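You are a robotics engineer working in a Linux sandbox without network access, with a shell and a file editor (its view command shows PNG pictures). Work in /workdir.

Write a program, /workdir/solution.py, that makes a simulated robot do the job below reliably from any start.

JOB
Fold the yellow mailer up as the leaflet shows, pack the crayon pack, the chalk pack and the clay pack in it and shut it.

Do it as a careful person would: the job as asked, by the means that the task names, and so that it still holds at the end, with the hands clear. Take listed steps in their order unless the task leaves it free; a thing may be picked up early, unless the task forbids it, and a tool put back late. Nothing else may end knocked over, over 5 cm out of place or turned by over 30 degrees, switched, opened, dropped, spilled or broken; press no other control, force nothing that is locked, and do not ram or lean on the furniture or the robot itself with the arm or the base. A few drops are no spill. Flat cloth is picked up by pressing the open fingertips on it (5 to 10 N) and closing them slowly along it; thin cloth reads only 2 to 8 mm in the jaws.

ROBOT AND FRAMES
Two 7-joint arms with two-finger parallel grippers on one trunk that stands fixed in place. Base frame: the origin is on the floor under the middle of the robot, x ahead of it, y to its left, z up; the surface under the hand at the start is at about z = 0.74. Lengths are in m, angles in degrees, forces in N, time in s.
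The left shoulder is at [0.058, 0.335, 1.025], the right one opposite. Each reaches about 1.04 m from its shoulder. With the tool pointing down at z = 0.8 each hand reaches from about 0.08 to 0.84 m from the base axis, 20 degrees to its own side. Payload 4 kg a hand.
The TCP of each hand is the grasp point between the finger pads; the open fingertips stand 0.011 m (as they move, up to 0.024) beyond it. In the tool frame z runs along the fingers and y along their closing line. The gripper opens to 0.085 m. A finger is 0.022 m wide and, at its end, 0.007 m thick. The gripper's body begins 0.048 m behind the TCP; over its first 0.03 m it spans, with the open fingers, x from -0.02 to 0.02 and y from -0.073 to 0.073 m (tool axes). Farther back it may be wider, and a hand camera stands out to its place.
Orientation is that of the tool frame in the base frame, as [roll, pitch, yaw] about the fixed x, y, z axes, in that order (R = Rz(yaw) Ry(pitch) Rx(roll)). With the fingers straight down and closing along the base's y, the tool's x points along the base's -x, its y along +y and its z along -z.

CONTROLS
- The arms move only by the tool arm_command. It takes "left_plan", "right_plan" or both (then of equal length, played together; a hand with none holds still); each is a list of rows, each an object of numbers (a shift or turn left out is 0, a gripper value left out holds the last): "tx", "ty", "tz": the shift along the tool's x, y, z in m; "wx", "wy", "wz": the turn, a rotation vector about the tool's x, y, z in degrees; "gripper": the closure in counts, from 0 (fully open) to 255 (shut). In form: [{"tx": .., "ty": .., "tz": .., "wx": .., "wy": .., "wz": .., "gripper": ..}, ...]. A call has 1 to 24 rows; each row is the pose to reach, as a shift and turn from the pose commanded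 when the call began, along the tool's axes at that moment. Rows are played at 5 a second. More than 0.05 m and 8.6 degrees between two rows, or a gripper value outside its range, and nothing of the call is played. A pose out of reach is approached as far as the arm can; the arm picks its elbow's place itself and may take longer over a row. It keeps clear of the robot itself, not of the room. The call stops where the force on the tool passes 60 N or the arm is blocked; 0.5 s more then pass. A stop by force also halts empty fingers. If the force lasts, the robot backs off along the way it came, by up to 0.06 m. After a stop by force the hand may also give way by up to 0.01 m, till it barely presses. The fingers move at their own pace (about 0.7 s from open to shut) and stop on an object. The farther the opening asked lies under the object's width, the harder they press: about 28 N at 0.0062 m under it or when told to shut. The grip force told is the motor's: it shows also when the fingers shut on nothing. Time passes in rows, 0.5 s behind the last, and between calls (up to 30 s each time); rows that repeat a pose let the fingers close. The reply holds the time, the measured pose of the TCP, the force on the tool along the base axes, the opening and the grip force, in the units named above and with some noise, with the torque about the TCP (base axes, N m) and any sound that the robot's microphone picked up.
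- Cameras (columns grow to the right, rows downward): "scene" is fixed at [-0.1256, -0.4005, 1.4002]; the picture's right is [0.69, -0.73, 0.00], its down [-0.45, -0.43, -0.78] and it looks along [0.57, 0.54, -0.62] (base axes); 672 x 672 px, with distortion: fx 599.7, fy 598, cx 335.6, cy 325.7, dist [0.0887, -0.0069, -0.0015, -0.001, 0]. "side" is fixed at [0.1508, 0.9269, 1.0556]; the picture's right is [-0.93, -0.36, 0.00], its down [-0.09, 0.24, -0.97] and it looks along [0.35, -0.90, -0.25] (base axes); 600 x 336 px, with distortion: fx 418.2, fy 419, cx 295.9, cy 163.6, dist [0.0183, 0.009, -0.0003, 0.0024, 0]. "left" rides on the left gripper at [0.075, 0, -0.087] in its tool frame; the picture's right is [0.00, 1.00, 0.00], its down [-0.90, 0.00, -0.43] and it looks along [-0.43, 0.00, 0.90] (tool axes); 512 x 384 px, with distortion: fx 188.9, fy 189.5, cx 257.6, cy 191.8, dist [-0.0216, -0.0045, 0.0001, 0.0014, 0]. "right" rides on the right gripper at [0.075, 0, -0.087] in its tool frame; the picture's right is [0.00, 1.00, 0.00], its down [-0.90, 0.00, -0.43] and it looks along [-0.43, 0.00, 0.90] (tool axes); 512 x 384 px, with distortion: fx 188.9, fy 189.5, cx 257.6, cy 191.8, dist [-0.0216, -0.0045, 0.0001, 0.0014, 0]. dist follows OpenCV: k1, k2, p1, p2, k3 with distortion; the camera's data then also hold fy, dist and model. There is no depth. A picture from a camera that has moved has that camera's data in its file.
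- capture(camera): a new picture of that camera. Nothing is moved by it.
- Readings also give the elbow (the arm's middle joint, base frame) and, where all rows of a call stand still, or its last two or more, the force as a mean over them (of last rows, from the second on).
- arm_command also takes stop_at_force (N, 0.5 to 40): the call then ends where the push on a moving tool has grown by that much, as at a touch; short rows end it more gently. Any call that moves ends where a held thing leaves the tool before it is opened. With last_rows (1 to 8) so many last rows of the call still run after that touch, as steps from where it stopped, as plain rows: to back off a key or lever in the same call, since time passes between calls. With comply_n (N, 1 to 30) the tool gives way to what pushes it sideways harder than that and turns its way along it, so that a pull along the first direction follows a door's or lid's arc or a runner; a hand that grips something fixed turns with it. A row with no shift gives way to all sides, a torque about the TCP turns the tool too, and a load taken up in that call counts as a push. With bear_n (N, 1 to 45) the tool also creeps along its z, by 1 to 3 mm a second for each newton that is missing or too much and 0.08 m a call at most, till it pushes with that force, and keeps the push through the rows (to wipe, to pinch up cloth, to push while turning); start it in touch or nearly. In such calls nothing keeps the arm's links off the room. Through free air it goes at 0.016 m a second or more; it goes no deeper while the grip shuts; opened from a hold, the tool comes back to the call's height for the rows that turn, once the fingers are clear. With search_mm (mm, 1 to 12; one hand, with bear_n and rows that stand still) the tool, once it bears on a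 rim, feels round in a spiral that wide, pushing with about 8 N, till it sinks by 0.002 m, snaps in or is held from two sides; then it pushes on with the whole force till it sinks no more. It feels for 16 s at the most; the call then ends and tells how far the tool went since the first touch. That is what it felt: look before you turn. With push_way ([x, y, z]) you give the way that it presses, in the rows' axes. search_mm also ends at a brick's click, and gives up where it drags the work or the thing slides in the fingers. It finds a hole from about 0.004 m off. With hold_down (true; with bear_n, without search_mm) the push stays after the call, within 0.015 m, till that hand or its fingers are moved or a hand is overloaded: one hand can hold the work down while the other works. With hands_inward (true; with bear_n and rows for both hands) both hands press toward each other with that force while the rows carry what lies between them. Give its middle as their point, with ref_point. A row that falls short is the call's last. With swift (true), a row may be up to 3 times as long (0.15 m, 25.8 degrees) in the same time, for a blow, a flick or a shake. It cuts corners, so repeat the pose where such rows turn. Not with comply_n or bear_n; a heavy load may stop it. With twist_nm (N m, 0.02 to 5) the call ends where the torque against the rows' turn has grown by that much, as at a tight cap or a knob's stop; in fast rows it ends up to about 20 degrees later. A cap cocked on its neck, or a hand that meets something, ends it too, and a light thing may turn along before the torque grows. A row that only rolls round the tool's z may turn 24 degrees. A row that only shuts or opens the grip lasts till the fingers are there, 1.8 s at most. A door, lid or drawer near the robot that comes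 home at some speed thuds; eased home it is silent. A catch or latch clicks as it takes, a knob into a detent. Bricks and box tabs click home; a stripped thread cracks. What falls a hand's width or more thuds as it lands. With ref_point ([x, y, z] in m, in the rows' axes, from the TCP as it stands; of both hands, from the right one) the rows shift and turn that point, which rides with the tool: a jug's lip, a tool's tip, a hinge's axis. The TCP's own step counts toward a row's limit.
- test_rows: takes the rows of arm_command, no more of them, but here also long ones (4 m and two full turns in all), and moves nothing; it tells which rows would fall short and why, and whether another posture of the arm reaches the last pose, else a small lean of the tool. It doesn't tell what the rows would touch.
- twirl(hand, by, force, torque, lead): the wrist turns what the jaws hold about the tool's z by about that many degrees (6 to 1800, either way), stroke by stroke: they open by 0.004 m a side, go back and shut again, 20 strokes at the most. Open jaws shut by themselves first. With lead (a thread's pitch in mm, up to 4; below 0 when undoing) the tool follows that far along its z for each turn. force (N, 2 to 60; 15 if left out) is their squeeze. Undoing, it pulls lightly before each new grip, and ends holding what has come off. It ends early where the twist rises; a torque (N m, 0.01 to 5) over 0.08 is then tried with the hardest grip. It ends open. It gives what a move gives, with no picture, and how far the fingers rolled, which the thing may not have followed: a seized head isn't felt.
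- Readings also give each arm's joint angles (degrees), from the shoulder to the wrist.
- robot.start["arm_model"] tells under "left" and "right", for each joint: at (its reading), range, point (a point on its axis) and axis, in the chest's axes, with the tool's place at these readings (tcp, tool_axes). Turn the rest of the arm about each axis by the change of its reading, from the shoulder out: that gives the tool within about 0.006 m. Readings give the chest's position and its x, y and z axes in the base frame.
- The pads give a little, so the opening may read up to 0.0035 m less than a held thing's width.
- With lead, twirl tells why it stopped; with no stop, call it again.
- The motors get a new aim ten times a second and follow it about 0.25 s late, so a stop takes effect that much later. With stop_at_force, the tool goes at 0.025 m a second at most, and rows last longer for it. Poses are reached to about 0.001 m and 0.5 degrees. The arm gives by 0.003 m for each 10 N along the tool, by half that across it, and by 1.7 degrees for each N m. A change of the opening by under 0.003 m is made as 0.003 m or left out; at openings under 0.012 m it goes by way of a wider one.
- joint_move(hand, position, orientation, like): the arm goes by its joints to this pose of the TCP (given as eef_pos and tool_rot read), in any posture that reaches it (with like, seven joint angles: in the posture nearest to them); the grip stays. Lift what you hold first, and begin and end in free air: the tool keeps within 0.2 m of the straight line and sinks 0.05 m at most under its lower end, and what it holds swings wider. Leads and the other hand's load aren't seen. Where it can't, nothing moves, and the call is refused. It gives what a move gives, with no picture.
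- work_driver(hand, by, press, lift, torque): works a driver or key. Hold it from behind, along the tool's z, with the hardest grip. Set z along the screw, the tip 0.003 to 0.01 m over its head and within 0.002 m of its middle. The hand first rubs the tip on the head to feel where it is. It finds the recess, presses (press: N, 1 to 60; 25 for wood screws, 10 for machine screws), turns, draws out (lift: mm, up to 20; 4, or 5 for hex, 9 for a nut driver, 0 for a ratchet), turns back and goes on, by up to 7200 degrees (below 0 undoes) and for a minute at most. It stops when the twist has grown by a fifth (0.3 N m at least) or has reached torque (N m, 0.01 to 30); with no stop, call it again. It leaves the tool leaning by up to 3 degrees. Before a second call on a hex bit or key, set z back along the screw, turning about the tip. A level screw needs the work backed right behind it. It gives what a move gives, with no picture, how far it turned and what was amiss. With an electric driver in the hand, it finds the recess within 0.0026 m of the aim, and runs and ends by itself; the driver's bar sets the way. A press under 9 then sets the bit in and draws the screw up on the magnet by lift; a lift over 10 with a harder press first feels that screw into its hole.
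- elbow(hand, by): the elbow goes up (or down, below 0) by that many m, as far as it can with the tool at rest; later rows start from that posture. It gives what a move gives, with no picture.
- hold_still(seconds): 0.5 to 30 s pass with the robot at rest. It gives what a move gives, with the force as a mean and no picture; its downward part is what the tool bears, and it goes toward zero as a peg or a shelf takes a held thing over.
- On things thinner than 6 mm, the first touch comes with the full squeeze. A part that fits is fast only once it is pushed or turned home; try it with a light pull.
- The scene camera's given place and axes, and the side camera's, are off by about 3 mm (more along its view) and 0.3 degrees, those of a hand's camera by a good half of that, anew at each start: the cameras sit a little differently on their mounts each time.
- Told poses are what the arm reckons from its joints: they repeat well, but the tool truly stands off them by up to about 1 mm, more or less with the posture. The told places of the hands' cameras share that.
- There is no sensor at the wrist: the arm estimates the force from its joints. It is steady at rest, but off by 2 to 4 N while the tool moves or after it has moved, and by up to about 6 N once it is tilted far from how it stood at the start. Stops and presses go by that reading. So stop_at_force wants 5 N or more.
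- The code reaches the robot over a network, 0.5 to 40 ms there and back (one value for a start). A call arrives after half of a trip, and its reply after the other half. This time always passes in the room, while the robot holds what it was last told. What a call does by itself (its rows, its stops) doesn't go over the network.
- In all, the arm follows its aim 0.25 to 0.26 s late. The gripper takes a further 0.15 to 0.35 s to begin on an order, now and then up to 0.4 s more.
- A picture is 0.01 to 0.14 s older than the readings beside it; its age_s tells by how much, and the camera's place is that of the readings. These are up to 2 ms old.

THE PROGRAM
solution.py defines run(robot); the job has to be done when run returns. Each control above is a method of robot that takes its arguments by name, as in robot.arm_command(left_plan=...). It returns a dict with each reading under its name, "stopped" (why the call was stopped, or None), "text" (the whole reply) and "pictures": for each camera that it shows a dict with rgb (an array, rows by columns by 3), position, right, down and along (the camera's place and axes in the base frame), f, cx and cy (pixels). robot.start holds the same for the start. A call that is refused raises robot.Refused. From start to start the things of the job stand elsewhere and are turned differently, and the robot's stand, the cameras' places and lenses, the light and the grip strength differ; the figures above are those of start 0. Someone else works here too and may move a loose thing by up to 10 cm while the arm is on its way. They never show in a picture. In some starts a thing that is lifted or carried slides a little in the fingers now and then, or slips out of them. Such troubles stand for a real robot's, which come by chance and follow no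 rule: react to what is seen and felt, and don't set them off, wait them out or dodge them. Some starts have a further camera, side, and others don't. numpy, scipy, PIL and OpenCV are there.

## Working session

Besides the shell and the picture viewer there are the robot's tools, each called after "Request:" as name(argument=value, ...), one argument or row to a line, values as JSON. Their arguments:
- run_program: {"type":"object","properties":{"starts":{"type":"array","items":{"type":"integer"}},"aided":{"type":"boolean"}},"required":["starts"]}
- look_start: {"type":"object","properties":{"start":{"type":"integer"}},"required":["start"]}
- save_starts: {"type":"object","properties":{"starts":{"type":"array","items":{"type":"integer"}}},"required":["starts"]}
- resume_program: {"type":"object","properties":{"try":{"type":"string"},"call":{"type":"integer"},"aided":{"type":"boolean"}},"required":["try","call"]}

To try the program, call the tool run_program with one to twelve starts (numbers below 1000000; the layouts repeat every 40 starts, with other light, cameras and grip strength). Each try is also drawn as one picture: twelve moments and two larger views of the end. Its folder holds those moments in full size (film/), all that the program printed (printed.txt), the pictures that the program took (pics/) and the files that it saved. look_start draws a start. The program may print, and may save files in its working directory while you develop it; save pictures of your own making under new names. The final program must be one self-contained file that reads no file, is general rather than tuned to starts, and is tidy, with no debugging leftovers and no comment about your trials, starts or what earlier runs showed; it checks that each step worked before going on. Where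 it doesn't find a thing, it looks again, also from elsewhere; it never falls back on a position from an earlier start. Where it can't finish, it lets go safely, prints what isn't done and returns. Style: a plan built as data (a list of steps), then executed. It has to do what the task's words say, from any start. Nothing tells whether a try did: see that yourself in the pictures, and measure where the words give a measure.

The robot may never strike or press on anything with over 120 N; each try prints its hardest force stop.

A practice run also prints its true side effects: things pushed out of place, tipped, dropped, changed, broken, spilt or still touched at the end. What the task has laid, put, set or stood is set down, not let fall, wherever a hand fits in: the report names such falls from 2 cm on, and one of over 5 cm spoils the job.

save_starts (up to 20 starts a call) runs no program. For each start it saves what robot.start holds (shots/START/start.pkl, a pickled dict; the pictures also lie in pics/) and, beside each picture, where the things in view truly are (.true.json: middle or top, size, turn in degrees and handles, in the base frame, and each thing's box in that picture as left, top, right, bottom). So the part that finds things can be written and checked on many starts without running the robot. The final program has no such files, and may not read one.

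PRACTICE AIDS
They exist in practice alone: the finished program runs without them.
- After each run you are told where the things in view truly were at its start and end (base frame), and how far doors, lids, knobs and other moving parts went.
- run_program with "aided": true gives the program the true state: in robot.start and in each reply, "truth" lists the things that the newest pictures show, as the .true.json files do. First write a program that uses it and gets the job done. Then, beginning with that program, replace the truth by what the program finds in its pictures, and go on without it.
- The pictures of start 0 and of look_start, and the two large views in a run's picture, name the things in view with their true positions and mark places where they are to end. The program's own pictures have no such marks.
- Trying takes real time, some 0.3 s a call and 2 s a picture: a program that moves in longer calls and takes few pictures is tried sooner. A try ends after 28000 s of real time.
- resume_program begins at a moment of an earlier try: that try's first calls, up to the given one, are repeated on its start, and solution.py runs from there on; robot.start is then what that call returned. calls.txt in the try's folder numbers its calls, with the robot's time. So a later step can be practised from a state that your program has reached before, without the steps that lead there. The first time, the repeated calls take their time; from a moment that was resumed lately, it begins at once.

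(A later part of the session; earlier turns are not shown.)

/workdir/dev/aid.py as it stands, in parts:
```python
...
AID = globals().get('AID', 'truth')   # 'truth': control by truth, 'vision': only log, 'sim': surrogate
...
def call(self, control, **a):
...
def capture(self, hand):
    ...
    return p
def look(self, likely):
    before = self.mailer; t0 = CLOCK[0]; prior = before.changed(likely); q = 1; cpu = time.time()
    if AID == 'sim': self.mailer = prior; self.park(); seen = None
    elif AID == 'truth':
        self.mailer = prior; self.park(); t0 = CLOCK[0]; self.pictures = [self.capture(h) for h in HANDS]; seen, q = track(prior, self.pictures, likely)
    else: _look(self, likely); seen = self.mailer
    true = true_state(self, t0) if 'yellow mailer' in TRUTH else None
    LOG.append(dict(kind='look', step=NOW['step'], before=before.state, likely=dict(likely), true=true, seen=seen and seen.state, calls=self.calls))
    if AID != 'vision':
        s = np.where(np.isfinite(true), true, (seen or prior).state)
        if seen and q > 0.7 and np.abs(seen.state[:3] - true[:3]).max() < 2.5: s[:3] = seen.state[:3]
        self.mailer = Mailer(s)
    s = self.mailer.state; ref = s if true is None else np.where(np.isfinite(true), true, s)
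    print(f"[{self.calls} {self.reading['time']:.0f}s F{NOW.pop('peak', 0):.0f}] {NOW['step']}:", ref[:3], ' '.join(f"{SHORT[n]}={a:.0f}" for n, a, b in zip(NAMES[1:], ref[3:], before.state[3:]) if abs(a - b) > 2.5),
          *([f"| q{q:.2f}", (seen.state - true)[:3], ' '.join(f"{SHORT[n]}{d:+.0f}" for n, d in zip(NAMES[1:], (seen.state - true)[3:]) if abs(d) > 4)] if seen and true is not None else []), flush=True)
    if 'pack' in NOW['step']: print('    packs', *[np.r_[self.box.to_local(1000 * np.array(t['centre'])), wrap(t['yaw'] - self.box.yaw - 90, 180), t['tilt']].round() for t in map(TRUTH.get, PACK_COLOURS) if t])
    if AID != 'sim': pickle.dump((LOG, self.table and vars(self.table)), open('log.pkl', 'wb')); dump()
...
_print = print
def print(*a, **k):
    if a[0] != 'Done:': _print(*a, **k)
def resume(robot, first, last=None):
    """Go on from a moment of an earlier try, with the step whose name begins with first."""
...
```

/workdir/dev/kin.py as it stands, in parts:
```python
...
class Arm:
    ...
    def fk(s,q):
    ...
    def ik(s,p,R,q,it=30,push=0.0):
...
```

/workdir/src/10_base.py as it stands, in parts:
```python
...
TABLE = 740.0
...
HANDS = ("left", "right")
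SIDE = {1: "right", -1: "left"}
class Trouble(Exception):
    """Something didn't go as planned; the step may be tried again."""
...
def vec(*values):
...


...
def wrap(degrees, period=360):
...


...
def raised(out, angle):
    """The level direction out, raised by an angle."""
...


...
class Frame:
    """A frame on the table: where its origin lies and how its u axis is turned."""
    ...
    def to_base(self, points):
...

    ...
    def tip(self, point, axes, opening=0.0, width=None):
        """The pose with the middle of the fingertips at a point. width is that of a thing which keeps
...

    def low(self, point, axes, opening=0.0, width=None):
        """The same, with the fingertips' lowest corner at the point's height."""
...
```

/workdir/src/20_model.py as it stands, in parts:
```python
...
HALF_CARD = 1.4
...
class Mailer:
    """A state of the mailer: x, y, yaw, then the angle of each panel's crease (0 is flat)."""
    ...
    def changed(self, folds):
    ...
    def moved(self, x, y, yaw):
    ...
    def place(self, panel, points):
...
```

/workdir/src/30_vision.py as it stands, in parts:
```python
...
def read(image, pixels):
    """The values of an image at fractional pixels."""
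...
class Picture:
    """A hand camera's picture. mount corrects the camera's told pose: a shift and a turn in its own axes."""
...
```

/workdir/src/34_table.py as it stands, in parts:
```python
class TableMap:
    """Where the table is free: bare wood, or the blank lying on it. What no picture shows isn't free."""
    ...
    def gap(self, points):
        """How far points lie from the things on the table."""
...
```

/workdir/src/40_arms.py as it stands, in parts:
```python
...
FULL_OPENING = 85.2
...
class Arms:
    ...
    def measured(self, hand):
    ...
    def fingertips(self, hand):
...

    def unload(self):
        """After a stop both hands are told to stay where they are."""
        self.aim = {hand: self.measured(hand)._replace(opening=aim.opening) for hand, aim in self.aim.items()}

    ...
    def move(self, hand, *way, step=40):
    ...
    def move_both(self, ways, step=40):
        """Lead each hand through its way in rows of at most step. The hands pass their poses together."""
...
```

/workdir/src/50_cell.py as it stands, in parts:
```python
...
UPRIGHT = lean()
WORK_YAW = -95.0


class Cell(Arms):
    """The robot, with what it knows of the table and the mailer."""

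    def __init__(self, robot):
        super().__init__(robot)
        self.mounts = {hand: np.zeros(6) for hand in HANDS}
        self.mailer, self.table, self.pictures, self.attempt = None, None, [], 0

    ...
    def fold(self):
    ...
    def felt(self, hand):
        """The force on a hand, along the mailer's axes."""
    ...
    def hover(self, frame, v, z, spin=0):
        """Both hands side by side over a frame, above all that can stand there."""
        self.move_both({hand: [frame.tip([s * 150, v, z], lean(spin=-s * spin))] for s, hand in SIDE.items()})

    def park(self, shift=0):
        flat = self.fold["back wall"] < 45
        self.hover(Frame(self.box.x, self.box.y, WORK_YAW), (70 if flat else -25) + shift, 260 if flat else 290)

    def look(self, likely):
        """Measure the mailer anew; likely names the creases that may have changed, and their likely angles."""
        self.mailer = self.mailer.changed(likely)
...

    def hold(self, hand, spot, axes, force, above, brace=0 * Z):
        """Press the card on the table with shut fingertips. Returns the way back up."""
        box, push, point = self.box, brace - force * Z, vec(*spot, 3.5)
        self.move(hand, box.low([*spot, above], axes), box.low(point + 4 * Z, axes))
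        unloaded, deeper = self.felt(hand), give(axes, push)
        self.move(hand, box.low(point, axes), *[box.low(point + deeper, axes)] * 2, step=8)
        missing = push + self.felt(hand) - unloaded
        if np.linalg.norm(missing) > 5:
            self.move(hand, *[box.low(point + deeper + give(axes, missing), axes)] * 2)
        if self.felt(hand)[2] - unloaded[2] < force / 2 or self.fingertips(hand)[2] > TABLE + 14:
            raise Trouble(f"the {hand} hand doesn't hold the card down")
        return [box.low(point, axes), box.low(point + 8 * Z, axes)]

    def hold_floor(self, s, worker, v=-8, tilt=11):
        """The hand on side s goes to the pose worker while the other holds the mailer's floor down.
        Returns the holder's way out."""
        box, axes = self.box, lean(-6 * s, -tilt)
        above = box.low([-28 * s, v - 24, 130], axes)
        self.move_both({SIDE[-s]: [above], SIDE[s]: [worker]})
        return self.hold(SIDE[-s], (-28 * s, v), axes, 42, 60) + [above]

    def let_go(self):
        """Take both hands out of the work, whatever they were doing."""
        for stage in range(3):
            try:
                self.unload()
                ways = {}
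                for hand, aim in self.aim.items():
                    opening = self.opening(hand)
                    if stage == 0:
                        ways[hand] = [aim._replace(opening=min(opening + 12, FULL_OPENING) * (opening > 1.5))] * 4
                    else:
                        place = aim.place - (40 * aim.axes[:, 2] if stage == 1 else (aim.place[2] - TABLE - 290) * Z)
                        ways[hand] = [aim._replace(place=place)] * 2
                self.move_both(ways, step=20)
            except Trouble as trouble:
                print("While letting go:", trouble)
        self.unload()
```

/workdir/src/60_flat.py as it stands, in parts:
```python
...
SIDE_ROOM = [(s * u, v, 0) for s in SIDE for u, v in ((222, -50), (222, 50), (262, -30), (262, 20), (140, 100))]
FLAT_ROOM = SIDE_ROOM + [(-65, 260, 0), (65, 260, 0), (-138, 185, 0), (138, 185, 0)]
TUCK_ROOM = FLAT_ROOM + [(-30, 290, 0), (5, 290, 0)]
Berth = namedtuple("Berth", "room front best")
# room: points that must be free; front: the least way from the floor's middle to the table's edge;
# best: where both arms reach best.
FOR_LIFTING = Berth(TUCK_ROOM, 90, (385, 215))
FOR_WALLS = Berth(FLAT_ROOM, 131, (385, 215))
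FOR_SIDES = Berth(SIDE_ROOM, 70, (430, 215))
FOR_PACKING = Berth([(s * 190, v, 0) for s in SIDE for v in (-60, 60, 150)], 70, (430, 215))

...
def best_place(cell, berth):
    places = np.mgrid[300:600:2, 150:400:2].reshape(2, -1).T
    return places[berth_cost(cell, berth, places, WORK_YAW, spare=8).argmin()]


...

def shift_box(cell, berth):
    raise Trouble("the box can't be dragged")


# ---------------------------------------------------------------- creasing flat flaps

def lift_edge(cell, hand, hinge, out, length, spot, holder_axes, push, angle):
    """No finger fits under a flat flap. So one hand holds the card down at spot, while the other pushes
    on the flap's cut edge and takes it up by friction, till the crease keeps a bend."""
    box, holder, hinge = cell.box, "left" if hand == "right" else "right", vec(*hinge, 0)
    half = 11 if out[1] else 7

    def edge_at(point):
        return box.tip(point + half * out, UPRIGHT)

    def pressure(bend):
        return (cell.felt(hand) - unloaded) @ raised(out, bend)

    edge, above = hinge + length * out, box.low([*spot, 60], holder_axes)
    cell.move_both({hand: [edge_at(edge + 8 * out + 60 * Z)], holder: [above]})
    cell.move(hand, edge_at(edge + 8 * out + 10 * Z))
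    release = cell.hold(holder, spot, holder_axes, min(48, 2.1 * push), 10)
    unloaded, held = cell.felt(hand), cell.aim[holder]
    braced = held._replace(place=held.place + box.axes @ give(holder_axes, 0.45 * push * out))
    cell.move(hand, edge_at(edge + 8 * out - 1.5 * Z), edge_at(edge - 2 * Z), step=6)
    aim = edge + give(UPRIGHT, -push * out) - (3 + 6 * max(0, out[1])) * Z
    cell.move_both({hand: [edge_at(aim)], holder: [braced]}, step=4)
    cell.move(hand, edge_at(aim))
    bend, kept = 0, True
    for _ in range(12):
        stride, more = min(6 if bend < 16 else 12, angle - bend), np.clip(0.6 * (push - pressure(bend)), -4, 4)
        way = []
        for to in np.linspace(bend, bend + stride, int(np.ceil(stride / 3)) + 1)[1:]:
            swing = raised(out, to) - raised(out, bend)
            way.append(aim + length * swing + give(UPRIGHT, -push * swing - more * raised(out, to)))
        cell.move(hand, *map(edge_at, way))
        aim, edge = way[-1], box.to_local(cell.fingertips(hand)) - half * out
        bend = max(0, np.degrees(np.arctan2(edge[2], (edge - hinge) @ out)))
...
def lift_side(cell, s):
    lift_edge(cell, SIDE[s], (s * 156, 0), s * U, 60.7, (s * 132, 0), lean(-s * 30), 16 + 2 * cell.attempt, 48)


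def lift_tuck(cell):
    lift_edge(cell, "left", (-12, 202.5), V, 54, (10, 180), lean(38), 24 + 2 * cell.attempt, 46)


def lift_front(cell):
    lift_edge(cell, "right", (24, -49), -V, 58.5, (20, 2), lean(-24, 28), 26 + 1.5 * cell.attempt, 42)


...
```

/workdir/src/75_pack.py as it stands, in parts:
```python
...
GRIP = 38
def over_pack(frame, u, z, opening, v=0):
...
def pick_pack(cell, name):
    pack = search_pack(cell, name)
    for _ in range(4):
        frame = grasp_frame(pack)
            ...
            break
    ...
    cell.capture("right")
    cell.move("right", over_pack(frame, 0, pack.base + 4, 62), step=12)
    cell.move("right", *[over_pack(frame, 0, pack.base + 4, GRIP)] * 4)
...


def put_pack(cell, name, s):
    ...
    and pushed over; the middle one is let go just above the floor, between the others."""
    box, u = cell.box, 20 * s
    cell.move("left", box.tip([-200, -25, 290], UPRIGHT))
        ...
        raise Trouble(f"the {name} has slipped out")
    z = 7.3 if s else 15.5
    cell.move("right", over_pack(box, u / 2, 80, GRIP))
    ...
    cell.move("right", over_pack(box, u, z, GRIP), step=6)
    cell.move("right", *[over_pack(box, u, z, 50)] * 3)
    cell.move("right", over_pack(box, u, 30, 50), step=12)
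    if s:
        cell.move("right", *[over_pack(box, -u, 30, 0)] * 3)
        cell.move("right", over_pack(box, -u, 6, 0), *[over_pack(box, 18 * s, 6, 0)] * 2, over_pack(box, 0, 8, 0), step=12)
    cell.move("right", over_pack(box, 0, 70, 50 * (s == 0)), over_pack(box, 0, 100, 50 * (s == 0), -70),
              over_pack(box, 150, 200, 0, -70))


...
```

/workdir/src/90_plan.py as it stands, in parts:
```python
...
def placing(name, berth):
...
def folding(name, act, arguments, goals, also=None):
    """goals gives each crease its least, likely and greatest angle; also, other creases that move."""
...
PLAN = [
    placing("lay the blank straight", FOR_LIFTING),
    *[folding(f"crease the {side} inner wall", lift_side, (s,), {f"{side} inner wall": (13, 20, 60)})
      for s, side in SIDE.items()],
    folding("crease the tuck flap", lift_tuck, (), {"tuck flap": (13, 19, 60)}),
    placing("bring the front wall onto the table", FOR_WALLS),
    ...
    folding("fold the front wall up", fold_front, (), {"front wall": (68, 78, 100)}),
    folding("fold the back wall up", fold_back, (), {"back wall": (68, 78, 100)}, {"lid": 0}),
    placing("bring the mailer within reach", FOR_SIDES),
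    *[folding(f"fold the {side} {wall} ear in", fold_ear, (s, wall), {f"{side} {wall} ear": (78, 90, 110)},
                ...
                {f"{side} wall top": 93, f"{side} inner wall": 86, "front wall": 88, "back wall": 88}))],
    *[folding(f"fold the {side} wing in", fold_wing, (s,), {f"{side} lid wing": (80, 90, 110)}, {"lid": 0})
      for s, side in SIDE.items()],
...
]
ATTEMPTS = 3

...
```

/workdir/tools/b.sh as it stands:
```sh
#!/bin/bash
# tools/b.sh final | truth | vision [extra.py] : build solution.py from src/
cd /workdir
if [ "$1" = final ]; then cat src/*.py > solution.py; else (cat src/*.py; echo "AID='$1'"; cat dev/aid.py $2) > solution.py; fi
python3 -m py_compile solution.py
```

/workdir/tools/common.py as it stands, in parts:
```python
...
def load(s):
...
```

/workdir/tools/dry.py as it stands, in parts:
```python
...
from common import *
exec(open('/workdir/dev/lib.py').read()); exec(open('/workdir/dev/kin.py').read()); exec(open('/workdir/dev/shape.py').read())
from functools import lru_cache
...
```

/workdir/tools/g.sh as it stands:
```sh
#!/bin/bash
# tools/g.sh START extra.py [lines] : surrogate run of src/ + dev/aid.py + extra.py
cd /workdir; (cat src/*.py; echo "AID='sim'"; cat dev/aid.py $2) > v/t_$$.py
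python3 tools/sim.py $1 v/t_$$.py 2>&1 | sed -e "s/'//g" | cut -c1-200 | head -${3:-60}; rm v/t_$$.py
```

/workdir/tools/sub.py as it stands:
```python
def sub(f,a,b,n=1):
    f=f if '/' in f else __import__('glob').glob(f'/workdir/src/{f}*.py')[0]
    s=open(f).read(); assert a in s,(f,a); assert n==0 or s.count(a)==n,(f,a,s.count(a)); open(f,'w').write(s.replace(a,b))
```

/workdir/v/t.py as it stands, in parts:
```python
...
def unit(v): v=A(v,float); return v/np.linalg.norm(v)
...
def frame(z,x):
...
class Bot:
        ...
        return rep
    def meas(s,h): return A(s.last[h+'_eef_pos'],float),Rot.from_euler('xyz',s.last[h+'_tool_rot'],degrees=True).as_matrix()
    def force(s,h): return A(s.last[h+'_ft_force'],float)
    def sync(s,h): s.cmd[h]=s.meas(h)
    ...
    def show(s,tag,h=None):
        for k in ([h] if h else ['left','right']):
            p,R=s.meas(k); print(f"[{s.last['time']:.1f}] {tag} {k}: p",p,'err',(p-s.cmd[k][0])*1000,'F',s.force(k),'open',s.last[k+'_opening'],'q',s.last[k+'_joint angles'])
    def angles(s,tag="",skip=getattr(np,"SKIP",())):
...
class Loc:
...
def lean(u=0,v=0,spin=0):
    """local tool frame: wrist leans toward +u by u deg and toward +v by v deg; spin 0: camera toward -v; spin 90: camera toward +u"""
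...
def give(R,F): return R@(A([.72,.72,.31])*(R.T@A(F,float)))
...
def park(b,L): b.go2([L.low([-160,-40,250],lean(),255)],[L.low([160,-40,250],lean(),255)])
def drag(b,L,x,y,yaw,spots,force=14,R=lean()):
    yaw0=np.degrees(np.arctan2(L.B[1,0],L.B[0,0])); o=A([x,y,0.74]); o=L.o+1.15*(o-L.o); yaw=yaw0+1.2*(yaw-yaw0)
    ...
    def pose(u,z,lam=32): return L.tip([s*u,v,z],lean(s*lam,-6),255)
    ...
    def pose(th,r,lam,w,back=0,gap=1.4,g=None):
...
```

```bash
cd /workdir; python3 - <<'E'
exec(open('tools/sub.py').read())
# ---- arms
sub('40','''    def unload(self):
        """After a stop both hands are told to stay where they are."""
        self.aim''','''    def adopt_poses(self):
        """After a stop the robot aims at where its hands are."""
        self.aim''')
sub('40','self.unload()','self.adopt_poses()',0)
# ---- cell
s=open('src/50_cell.py').read()
a=s.index('    def hold(self'); b=s.index('    def hold_floor')
s=s[:a]+'''    def hold(self, hand, spot, axes, force, above, brace=0 * Z):
        """Press the card on the table with shut fingertips. Returns the way back up."""
        box, push, point = self.box, brace - force * Z, vec(*spot, 3.5)
        self.move(hand, box.low([*spot, above], axes), box.low(point + 4 * Z, axes))
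        unloaded, deeper = self.felt(hand), give(axes, push)
        self.move(hand, box.low(point, axes), *[box.low(point + deeper, axes)] * 2, step=8)
        for _ in range(3):
            exerted = unloaded - self.felt(hand)
            if np.linalg.norm(push - exerted) < 5 or exerted[2] > -4:
                break
            more = np.clip(push[2] / exerted[2], 0.7, 1.8)
            deeper = more * deeper + give(axes, (push - more * exerted) * (1, 1, 0))
            self.move(hand, *[box.low(point + deeper, axes)] * 2, step=8)
        if self.felt(hand)[2] - unloaded[2] < force / 2 or self.fingertips(hand)[2] > TABLE + 14:
            raise Trouble(f"the {hand} hand doesn't hold the card down")
        return [box.low(point, axes), box.low(point + 8 * Z, axes)]

'''+s[b:]
a=s.index('    def let_go'); 
s=s[:a]+'''    def let_go(self):
        """Take the hands out of the work one by one, whatever they were doing."""
        for hand in sorted(HANDS, key=lambda hand: np.linalg.norm(self.force(hand))):
            here = self.measured(hand)
            loose = here._replace(opening=min(here.opening + 10, FULL_OPENING) * (here.opening > 1.5))
            back = loose._replace(place=here.place - 30 * here.axes[:, 2])
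            high = back._replace(place=vec(*back.place[:2], max(back.place[2], TABLE + 250)))
            for way in ([loose] * 4, [back], [high]):
                try:
                    self.move(hand, *way, step=20)
                except Trouble as trouble:
                    print("While letting go:", trouble)


'''
s=s.replace('''        self.hover(Frame(self.box.x, self.box.y, WORK_YAW), (70 if flat else -25) + shift, 260 if flat else 290)
''','''        self.hover(Frame(self.box.x, self.box.y, WORK_YAW), (70 if flat else -25) + shift, 260 if flat else 290)
        if any(np.linalg.norm(self.measured(hand).place - self.aim[hand].place) > 3 for hand in HANDS):
            self.adopt_poses()
''')
open('src/50_cell.py','w').write(s)
# ---- lifts
sub('60','''    release = cell.hold(holder, spot, holder_axes, min(48, 2.1 * push), 10)''','''    release = cell.hold(holder, spot, holder_axes, min(46, 2 * push), 10)''')
sub('60','0.45 * push * out','0.55 * push * out')
sub('60','''    cell.move(hand, edge_at(aim))
    bend, kept = 0, True
''','''    for _ in range(3):
        if pressure(0) > push - 2:
            break
        aim -= give(UPRIGHT, min(6, push - pressure(0)) * out)
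        cell.move(hand, edge_at(aim))
    bend, kept = 0, True
''')
sub('60','16 + 2 * cell.attempt, 48','16 + cell.attempt, 50')
sub('60','24 + 2 * cell.attempt, 46','25 + cell.attempt, 50')
sub('60','26 + 1.5 * cell.attempt, 42','29 + cell.attempt, 44')
sub('60','''def shift_box(cell, berth):
    raise Trouble("the box can't be dragged")
''','''def shift_box(cell, berth):
    """Take the standing box by its front wall and slide it to its berth."""
    start, goal, wall = cell.box, Frame(*best_place(cell, berth), WORK_YAW), cell.fold["front wall"]
    axes = lean(0, min(wall, 90) - 90, -90)

    def at(frame, radius, opening):
        return frame.tip(vec(32, -49, HALF_CARD) + radius * raised(-V, min(wall, 90)), axes, opening)

    cell.move("left", start.tip([-260, -25, 290], UPRIGHT))
    cell.move("right", start.tip([110, -40, 270], axes, 26), at(start, 130, 26), at(start, 75, 26))
    cell.move("right", at(start, 42, 26), *[at(start, 42, 0)] * 6, step=12)
    cell.move("right", *[at(goal, 42, 0)] * 2, step=10)
    cell.mailer = cell.mailer.moved(goal.x, goal.y, goal.yaw)
    cell.move("right", *[at(goal, 42, 26)] * 5, at(goal, 75, 26), step=12)
    cell.move("right", at(goal, 130, 26), goal.tip([110, -40, 270], axes))
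''')
sub('60','''FOR_PACKING = Berth([(s * 190, v, 0) for s in SIDE for v in (-60, 60, 150)], 70, (430, 215))''','''FOR_PACKING = Berth([(s * 185, v, 0) for s in SIDE for v in (-60, 0, 60, 130)], 70, (450, 130))''')
sub('60','np.mgrid[300:600:2, 150:400:2]','np.mgrid[300:600:2, 100:400:2]')
sub('90','''    *[folding(f"fold the {side} wing in"''','''    placing("bring the box near the packs", FOR_PACKING),
    *[folding(f"fold the {side} wing in"''')
sub('90','ATTEMPTS = 3','ATTEMPTS = 4')
# ---- packs
s=open('src/75_pack.py').read()
s=s.replace('pack.base + 4','pack.base + 5.5').replace('box, u = cell.box, 20 * s','box, u = cell.box, 21 * s').replace('z = 7.3 if s else 15.5','z = 8.8 if s else 20.5')
s=s.replace('over_pack(box, u, z, 50)','over_pack(box, u, z, 48)').replace('over_pack(box, u, 30, 50)','over_pack(box, u, 30, 48)').replace('50 * (s == 0)','48 * (s == 0)')
s=s.replace('over_pack(box, -u, 30, 0)','over_pack(box, -13.5 * s, 30, 0)').replace('over_pack(box, -u, 6, 0), *[over_pack(box, 18 * s, 6, 0)] * 2','over_pack(box, -13.5 * s, 8, 0), *[over_pack(box, 16 * s, 8, 0)] * 2')
open('src/75_pack.py','w').write(s)
E
grep -n unload src/*.py dev/aid.py | grep -v unloaded
cat > tools/dry2.py <<'E'
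"""kinematic dry run of src/: for each step and mailer place, the least joint margin (deg; X = unreachable)"""
import sys,glob,pickle
exec(''.join(open(f).read() for f in sorted(glob.glob('/workdir/src/*.py'))))
A=np.array; Rot=Rotation; exec(open('/workdir/dev/kin.py').read())
S=pickle.load(open('/workdir/shots/34/start.pkl','rb')); arms={h:Arm(S,h) for h in HANDS}
Q0=dict(left=[-24,30,-58,85,25,80,147],right=[-16,28,-50,80,21,82,146])
class Fake:
    class Refused(Exception): pass
    def __init__(s): s.q={h:np.radians(Q0[h]) for h in HANDS}; s.pose={h:arms[h].fk(s.q[h])[:2] for h in HANDS}; s.worst=(99,''); s.start=s.rep(); s.cross=9
    def rep(s):
        r=dict(stopped=None,text='')
        for h in HANDS: r.update({h+'_eef_pos':s.pose[h][0],h+'_tool_rot':Rot.from_matrix(s.pose[h][1]).as_euler('xyz',degrees=True),h+'_ft_force':[0,0,0],h+'_opening':0.0416})
        return r
    def arm_command(s,left_plan=None,right_plan=None):
        for h,pl in (('left',left_plan),('right',right_plan)):
            p0,R0=s.pose[h]
            for k,r in enumerate(pl or []):
                p=p0+R0@A([r[k] for k in('tx','ty','tz')]); R=R0@Rot.from_rotvec([r[k] for k in('wx','wy','wz')],degrees=True).as_matrix(); s.pose[h]=(p,R)
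                if k%2 and k<len(pl)-1: continue
                s.q[h],e=arms[h].ik(p,R,s.q[h],push=0.15); mg=np.degrees(np.minimum(s.q[h]-arms[h].lo,arms[h].hi-s.q[h]))
                s.worst=min(s.worst,(-1 if e>1e-3 else mg.min(),f'{h[0]}{mg.argmin()+1}'))
                w=p-0.312*R[:,2]
                if h=='right' and w[1]>0.1: s.cross=min(s.cross,w[0])
        return s.rep()
def hold(self,hand,spot,axes,force,above,brace=0):
    p=vec(*spot,3.5); self.move(hand,self.box.low([*spot,above],axes),self.box.low(p+give(axes,-force*Z),axes)); return [self.box.low(p+8*Z,axes)]
Cell.hold=hold; Cell.capture=lambda s,h:None; Cell.glance=lambda *a:None; pick_pack=lambda c,n:c.move('right',over_pack(c.box,300,95,GRIP))
def trial(step,folds,x,y):
    f=Fake(); c=Cell(f); c.mailer=Mailer([x,y,WORK_YAW]+[0]*16).changed(folds); c.park(); step.act(c,*step.arguments); c.mailer=c.mailer.changed(step.likely); c.park(); return f
places=[tuple(map(int,a.split(','))) for a in sys.argv[2:]]; folds={}; print(' '*22,*[f'{x},{y}'.ljust(11) for x,y in places])
for step in PLAN:
    if step.act is not drag and any(k in step.name for k in sys.argv[1].split(',')):
        R=[trial(step,folds,*p) for p in places]
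        print(step.name[-22:].ljust(22),*[((f"{'X' if f.worst[0]<0 else round(f.worst[0])}:{f.worst[1]}" if f.worst[0]<14 else '.')+(f' w{f.cross*1000:.0f}' if f.cross<0.3 else '')).ljust(11) for f in R],flush=True)
    folds.update(step.likely)
E
(python3 tools/dry2.py 'crease,wall up' 330,215 385,215 440,215 510,215 360,300 420,300 500,300 > v/o1.txt & python3 tools/dry2.py 'ear,upright,side' 400,215 430,215 480,215 430,260 430,300 480,300 > v/o2.txt; wait); cat v/o1.txt v/o2.txt; python3 tools/dry2.py 'wing,pack,fold the tuck,shut' 420,130 450,130 490,130 450,180 420,240 460,240
```

```text
                       330,215     385,215     440,215     510,215     360,300     420,300     500,300    
e the right inner wall 8:l4        13:l7       13:l7       12:l7       8:l7        7:l7        X:r4       
se the left inner wall 11:l7       13:l7       13:l7       12:l7       8:l7        7:l7        X:r4       
crease the tuck flap   11:l7       13:l7       13:l7       X:l3        8:l7        7:l7        X:l7       
crease the front wall  11:l7 w196  13:l7 w251  13:l7       12:l7       8:l7 w226   7:l7 w286   X:r4       
fold the front wall up 11:l7       13:l7       13:l7       12:l7       8:l7 w166   7:l7 w226   X:r4       
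fold the back wall up  11:l7       13:l7       13:l7       X:l3        8:l7        7:l7        X:l4       
                       400,215     430,215     480,215     430,260     430,300     480,300    
the right front ear in 8:l7        10:l7       12:l7       7:l7        6:l7        7:l7       
 the right back ear in 8:l7        10:l7       12:l7       7:l7        6:l7        7:l7       
 the left front ear in 1:l4        5:l4        8:l7        7:l7        6:l7        7:l7       
d the left back ear in 8:l7        7:l7        4:l7        5:l7        2:l7        X:l6       
push the walls upright 0:l5        10:l7       12:l7       7:l7        6:l7 w296   7:l7       
ll the right side over 0:l5        10:l7       12:l7       7:l7        6:l7        7:l7       
lock the right side    6:r4        10:l7       12:l7       7:l7        6:l7        7:l7       
oll the left side over 6:l7 w299   5:l7        5:l7        4:l7        3:l7        2:l7       
lock the left side     6:l7 w299   6:l7        5:l7        5:l7        4:l7        4:l7       
                       420,130     450,130     490,130     450,180     420,240     460,240    
fold the right wing in .           .           .           13:l7       7:l7        9:l7       
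fold the left wing in  10:l7       11:l7       10:l7       9:l7        7:l7        8:l7       
pack the crayon pack   11:r4 w225  . w255      . w295      11:l7 w250  7:l7 w215   9:l7 w255  
pack the chalk pack    11:r4 w225  . w255      . w295      11:l7 w250  7:l7 w215   9:l7 w255  
pack the clay pack     11:r4 w228  . w258      . w298      11:l7 w252  7:l7 w215   9:l7 w255  
fold the tuck flap     13:l7 w226  . w256      . w296      11:l7 w256  6:r4 w226   X:r4 w266  
shut the lid           8:l7 w160   10:l7 w190  11:l7 w230  8:l7 w190   7:l7 w160   X:r4 w200  
```

```bash
cd /workdir; python3 - <<'E'
exec(open('tools/sub.py').read())
s=open('src/60_flat.py').read()
a=s.index('Berth = namedtuple'); b=s.index('def drag(')
s=s[:a]+'''BOX_ROOM = [(s * 185, v, 0) for s in SIDE for v in (-60, 0, 60, 130)]
Berth = namedtuple("Berth", "room front low high")
# room: points that must be free; front: the least way from the floor's middle to the table's edge;
# low, high: the corners of the area in which both arms reach well.
FOR_CREASING = Berth(TUCK_ROOM, 90, (375, 190), (450, 240))
FOR_FRONT = Berth(FLAT_ROOM, 131, (395, 190), (520, 240))
FOR_BACK = Berth(TUCK_ROOM, 70, (380, 190), (450, 240))
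FOR_SIDES = Berth(SIDE_ROOM, 70, (430, 195), (470, 240))
FOR_PACKING = Berth(BOX_ROOM, 70, (450, 110), (485, 150))


def berth_cost(cell, berth, places, yaw, spare):
    points = Frame(0, 0, yaw).to_base(berth.room)[:, :2] + places[:, None]
    lack = np.maximum(spare - cell.table.gap(points), 0).max(1)
    lack += np.maximum(cell.table.edge + berth.front + spare - places[:, 0], 0)
    outside = places - np.clip(places, np.add(berth.low, spare), np.subtract(berth.high, spare))
    return lack + 0.2 * np.linalg.norm(outside, axis=1)


def best_place(cell, berth):
    places = np.mgrid[300:600:2, 100:400:2].reshape(2, -1).T
    middle = np.add(berth.low, berth.high) / 2
    return places[(berth_cost(cell, berth, places, WORK_YAW, spare=8)
                   + 0.01 * np.linalg.norm(places - middle, axis=1)).argmin()]


def lies_in(cell, berth):
    box = cell.box
    here, there = (berth_cost(cell, berth, np.array([place]), yaw, spare=0)[0]
                   for place, yaw in (((box.x, box.y), box.yaw), (best_place(cell, berth), WORK_YAW)))
    return here < there + 2 and abs(wrap(box.yaw - WORK_YAW)) < 3


'''+s[b:]
open('src/60_flat.py','w').write(s)
sub('90','FOR_LIFTING','FOR_CREASING'); sub('90','FOR_WALLS','FOR_FRONT')
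sub('90','''    folding("fold the back wall up"''','''    placing("bring the tuck flap within reach", FOR_BACK),
    folding("fold the back wall up"''')
sub('90','bring the mailer within reach','bring the sides within reach')
sub('50','''        """Both hands side by side over a frame, above all that can stand there."""
        self.move_both({hand: [frame.tip([s * 150, v, z], lean(spin=-s * spin))] for s, hand in SIDE.items()})
''','''        """Both hands side by side over a frame, above all that can stand there."""
        self.move_both({hand: [within_reach(s, frame.tip([s * 150, v, z], lean(spin=-s * spin)))]
                        for s, hand in SIDE.items()})
''')
sub('50','''WORK_YAW = -95.0

''','''WORK_YAW = -95.0


def within_reach(s, pose):
    """The pose, drawn toward the shoulder on side s if the wrist would stand too far from it."""
    wrist = pose.place - 312 * pose.axes[:, 2] - (58, -s * 335, 1025)
    excess = np.hypot(*wrist[:2]) - np.sqrt(715 ** 2 - wrist[2] ** 2)
    return pose._replace(place=pose.place - max(excess, 0) * unit(wrist * (1, 1, 0)))

''')
f='dev/aid.py'
sub(f,"self.pictures = [self.capture(h) for h in HANDS]; seen","self.pictures = [self.capture(h) for h in HANDS]; self.call('capture', camera='scene'); seen")
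sub(f,"""    if a[0] != 'Done:': _print(*a, **k)""","""    if a[0] == 'Done:': return
    if AID == 'sim' or str(a[0]).startswith('Stopped'): _print(*a, **k)
    if AID != 'sim':
        with open('log.txt', 'a') as f: _print(*a, file=f)""")
E
cat > v/berths.py <<'E'
import sys,glob,pickle
exec(''.join(open(f).read() for f in sorted(glob.glob('/workdir/src/*.py'))))
class C: pass
for d in sorted(glob.glob('runs/057_start*')):
    shots,T=pickle.load(open(d+'/shots.pkl','rb')); c=C(); c.table=TableMap([Picture('left' if k%2==0 else 'right',p,np.zeros(6)) for k,p in enumerate(shots)])
    print(d[14:],c.table.edge,*[f"{best_place(c,b)}/{berth_cost(c,b._replace(low=(0,0),high=(999,999)),best_place(c,b)[None],WORK_YAW,0)[0]:.0f}" for b in (FOR_CREASING,FOR_FRONT,FOR_BACK,FOR_SIDES,FOR_PACKING)])
E
python3 v/berths.py; python3 tools/t.py 060 55 56 q;  python3 tools/t.py 060 112 112 q
```

```text
0 199.0 [372 228]/0 [402 218]/0 [372 228]/0 [448 220]/0 [468 144]/0
15 232.0 [360 200]/0 [402 248]/0 [360 200]/0 [450 218]/0 [468 130]/0
16 274.0 [412 214]/0 [458 214]/0 [414 214]/0 [450 218]/0 [450 156]/0
2 190.0 [340 186]/0 [352 190]/0 [340 186]/0 [450 218]/0 [468 136]/0
26 196.0 [410 214]/0 [410 214]/0 [410 214]/0 [450 218]/0 [462 130]/0
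55 lift_edge l tip -224.8 0.1 -0.2 off 1 -0 -2 F -3 0 5 q -46 45 -41 120 54 36 152 el 261 546 1325
56 lift_edge l tip -222.6 0.0 -0.2 off 10 0 -3 F -18 1 6 q -44 44 -40 120 55 35 149 el 265 537 1328 | r tip -131.1 1.1 2.9 off 4 -1 -18 F 7 -3 22 q 41 66 -35 70 37 25 95 el 355 -85 1200
112 hover l tip -150.2 68.6 260.0 off -0 1 0 F 0 0 -0 q -42 31 -61 86 27 79 164 el 212 476 1389 | r tip 149.1 71.7 259.5 off 1 -1 1 F -0 -2 1 q 26 43 -42 56 27 89 115 el 319 -213 1335Traceback (most recent call last):
  File "/workdir/v/berths.py", line 5, in <module>
    shots,T=pickle.load(open(d+'/shots.pkl','rb')); c=C(); c.table=TableMap([Picture('left' if k%2==0 else 'right',p,np.zeros(6)) for k,p in enumerate(shots)])
                        ~~~~^^^^^^^^^^^^^^^^^^^^^
FileNotFoundError: [Errno 2] No such file or directory: 'runs/057_start27/shots.pkl'
```

```bash
cd /workdir; sed -i "s#runs/057_start\*')#runs/057_start*/shots.pkl')#; s#d+'/shots.pkl'#d#; s#d\[14:\]#d[14:16]#" v/berths.py; python3 v/berths.py | tail -6
cat > v/m.py <<'E'
SIM=dict(box=(0.45,0.215,-93),stiff=0.75,fold={'front wall':88,'back wall':88,'tuck flap':19,**{f'{s} {n}':a for s in ('left','right') for n,a in (('outer wall',90),('wall top',90),('inner wall',90),('front ear',90),('back ear',90))}})
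TRAY=-100
def run(robot): c=resume(robot,'bring the box'); c.let_go()
E
cat > v/m2.py <<'E'
SIM=dict(box=(0.40,0.215,-95),stiff=0.75)
def run(robot): resume(robot,'lay','fold the front wall')
E
(tools/g.sh 34 v/m.py 40 > v/o1.txt &  tools/g.sh 34 v/m2.py 20 > v/o2.txt; wait); cat v/o1.txt; echo; cat v/o2.txt
```

```text
26 196.0 [410 214]/0 [410 214]/0 [410 214]/0 [450 218]/0 [462 130]/0
28 379.0 [478 214]/0 [518 214]/0 [458 214]/0 [458 218]/0 [468 130]/0
39 232.0 [390 250]/0 [410 248]/0 [390 250]/0 [458 244]/0 [482 164]/0
4/ 232.0 [376 298]/0 [386 298]/0 [376 298]/0 [428 302]/0 [468 238]/0
7/ 199.0 [334 180]/0 [352 182]/0 [334 180]/0 [450 218]/0 [460 144]/0
8/ 190.0 [376 224]/0 [402 230]/0 [376 224]/0 [450 218]/0 [468 134]/0
   ## CLICK left
   ## CLICK right
[1 2s F0] start: [450. 215. -93.] rwt=90 riw=90 lwt=90 liw=90
[8 17s F0] bring the box near the packs: [467.9 130.  -95. ] 
    packs [352. -98.  13. -80.   0.] [344. -18.  13. -89.   0.] [336.  62.  13. -81.   0.]
   ## call 13 [] {r:wedge>right lid wing: 7.3}
   ## call 15 [] {r:wedge>right lid wing: 1.1}
[17 33s F39] fold the right wing in: [467.7 130.1 -95. ] rlw=96
   ## call 22 [] {r:body>right lid wing: 0.2, l:wedge>left lid wing: 9.7}
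   ## call 24 [] {l:wedge>left lid wing: 1.2}
[26 48s F39] fold the left wing in: [467.5 130.  -95. ] llw=98
   ## call 41 [] {r:wedge>crayon pack: 1.5}
[43 68s F0] pack the crayon pack: [467.4 130.  -95. ] 
    packs [-51.   2.  11.  -9.   0.] [344. -17.  13. -89.   0.] [336.  62.  13. -81.   0.]
   ## call 58 [] {r:wedge>chalk pack: 1.5}
[60 90s F0] pack the chalk pack: [467.4 130.  -95. ] 
    packs [-51.   2.  11.  -9.   0.] [50.  2. 11.  9.  0.] [336.  62.  13. -81.   0.]
[75 107s F0] pack the clay pack: [467.5 130.  -95. ] 
    packs [-50.   2.  11.  -9.   0.] [50.  2. 11.  9.  0.] [ 0. -0. 11.  0.  0.]
[81 120s F6] fold the tuck flap: [467.5 130.  -95. ] bw=90 tuck=62
[95 146s F9] shut the lid: [477.6 135.8 -94.9] lid=91 tuck=88
sim 101 calls 151 s; real 35 hardest 39

[1 2s F0] start: [400. 215. -95.] 
   ## call 13 [] {r:wedge>right inner wall: 4.4}
   ## call 14 [] {r:wedge>right inner wall: 2.9}
   ## call 15 [] {r:wedge>right inner wall: 2.8}
[18 20s F30] crease the right inner wall: [400. 215. -95.] riw=16
   ## call 30 [] {l:wedge>left inner wall: 4.1}
   ## call 31 [] {l:wedge>left inner wall: 2.9}
   ## call 32 [] {l:wedge>left inner wall: 2.9}
[35 37s F30] crease the left inner wall: [400.  215.1 -95. ] liw=16
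[53 56s F45] crease the tuck flap: [400.6 213.1 -94.4] tuck=26
[69 74s F46] crease the front wall: [399.9 213.1 -94.4] fw=16
[78 89s F53] fold the front wall up: [399.7 213.3 -94.4] fw=74
sim 78 calls 89 s; real 27 hardest 53
```

```bash
cd /workdir; tools/b.sh truth
```

```text
(no output)
```

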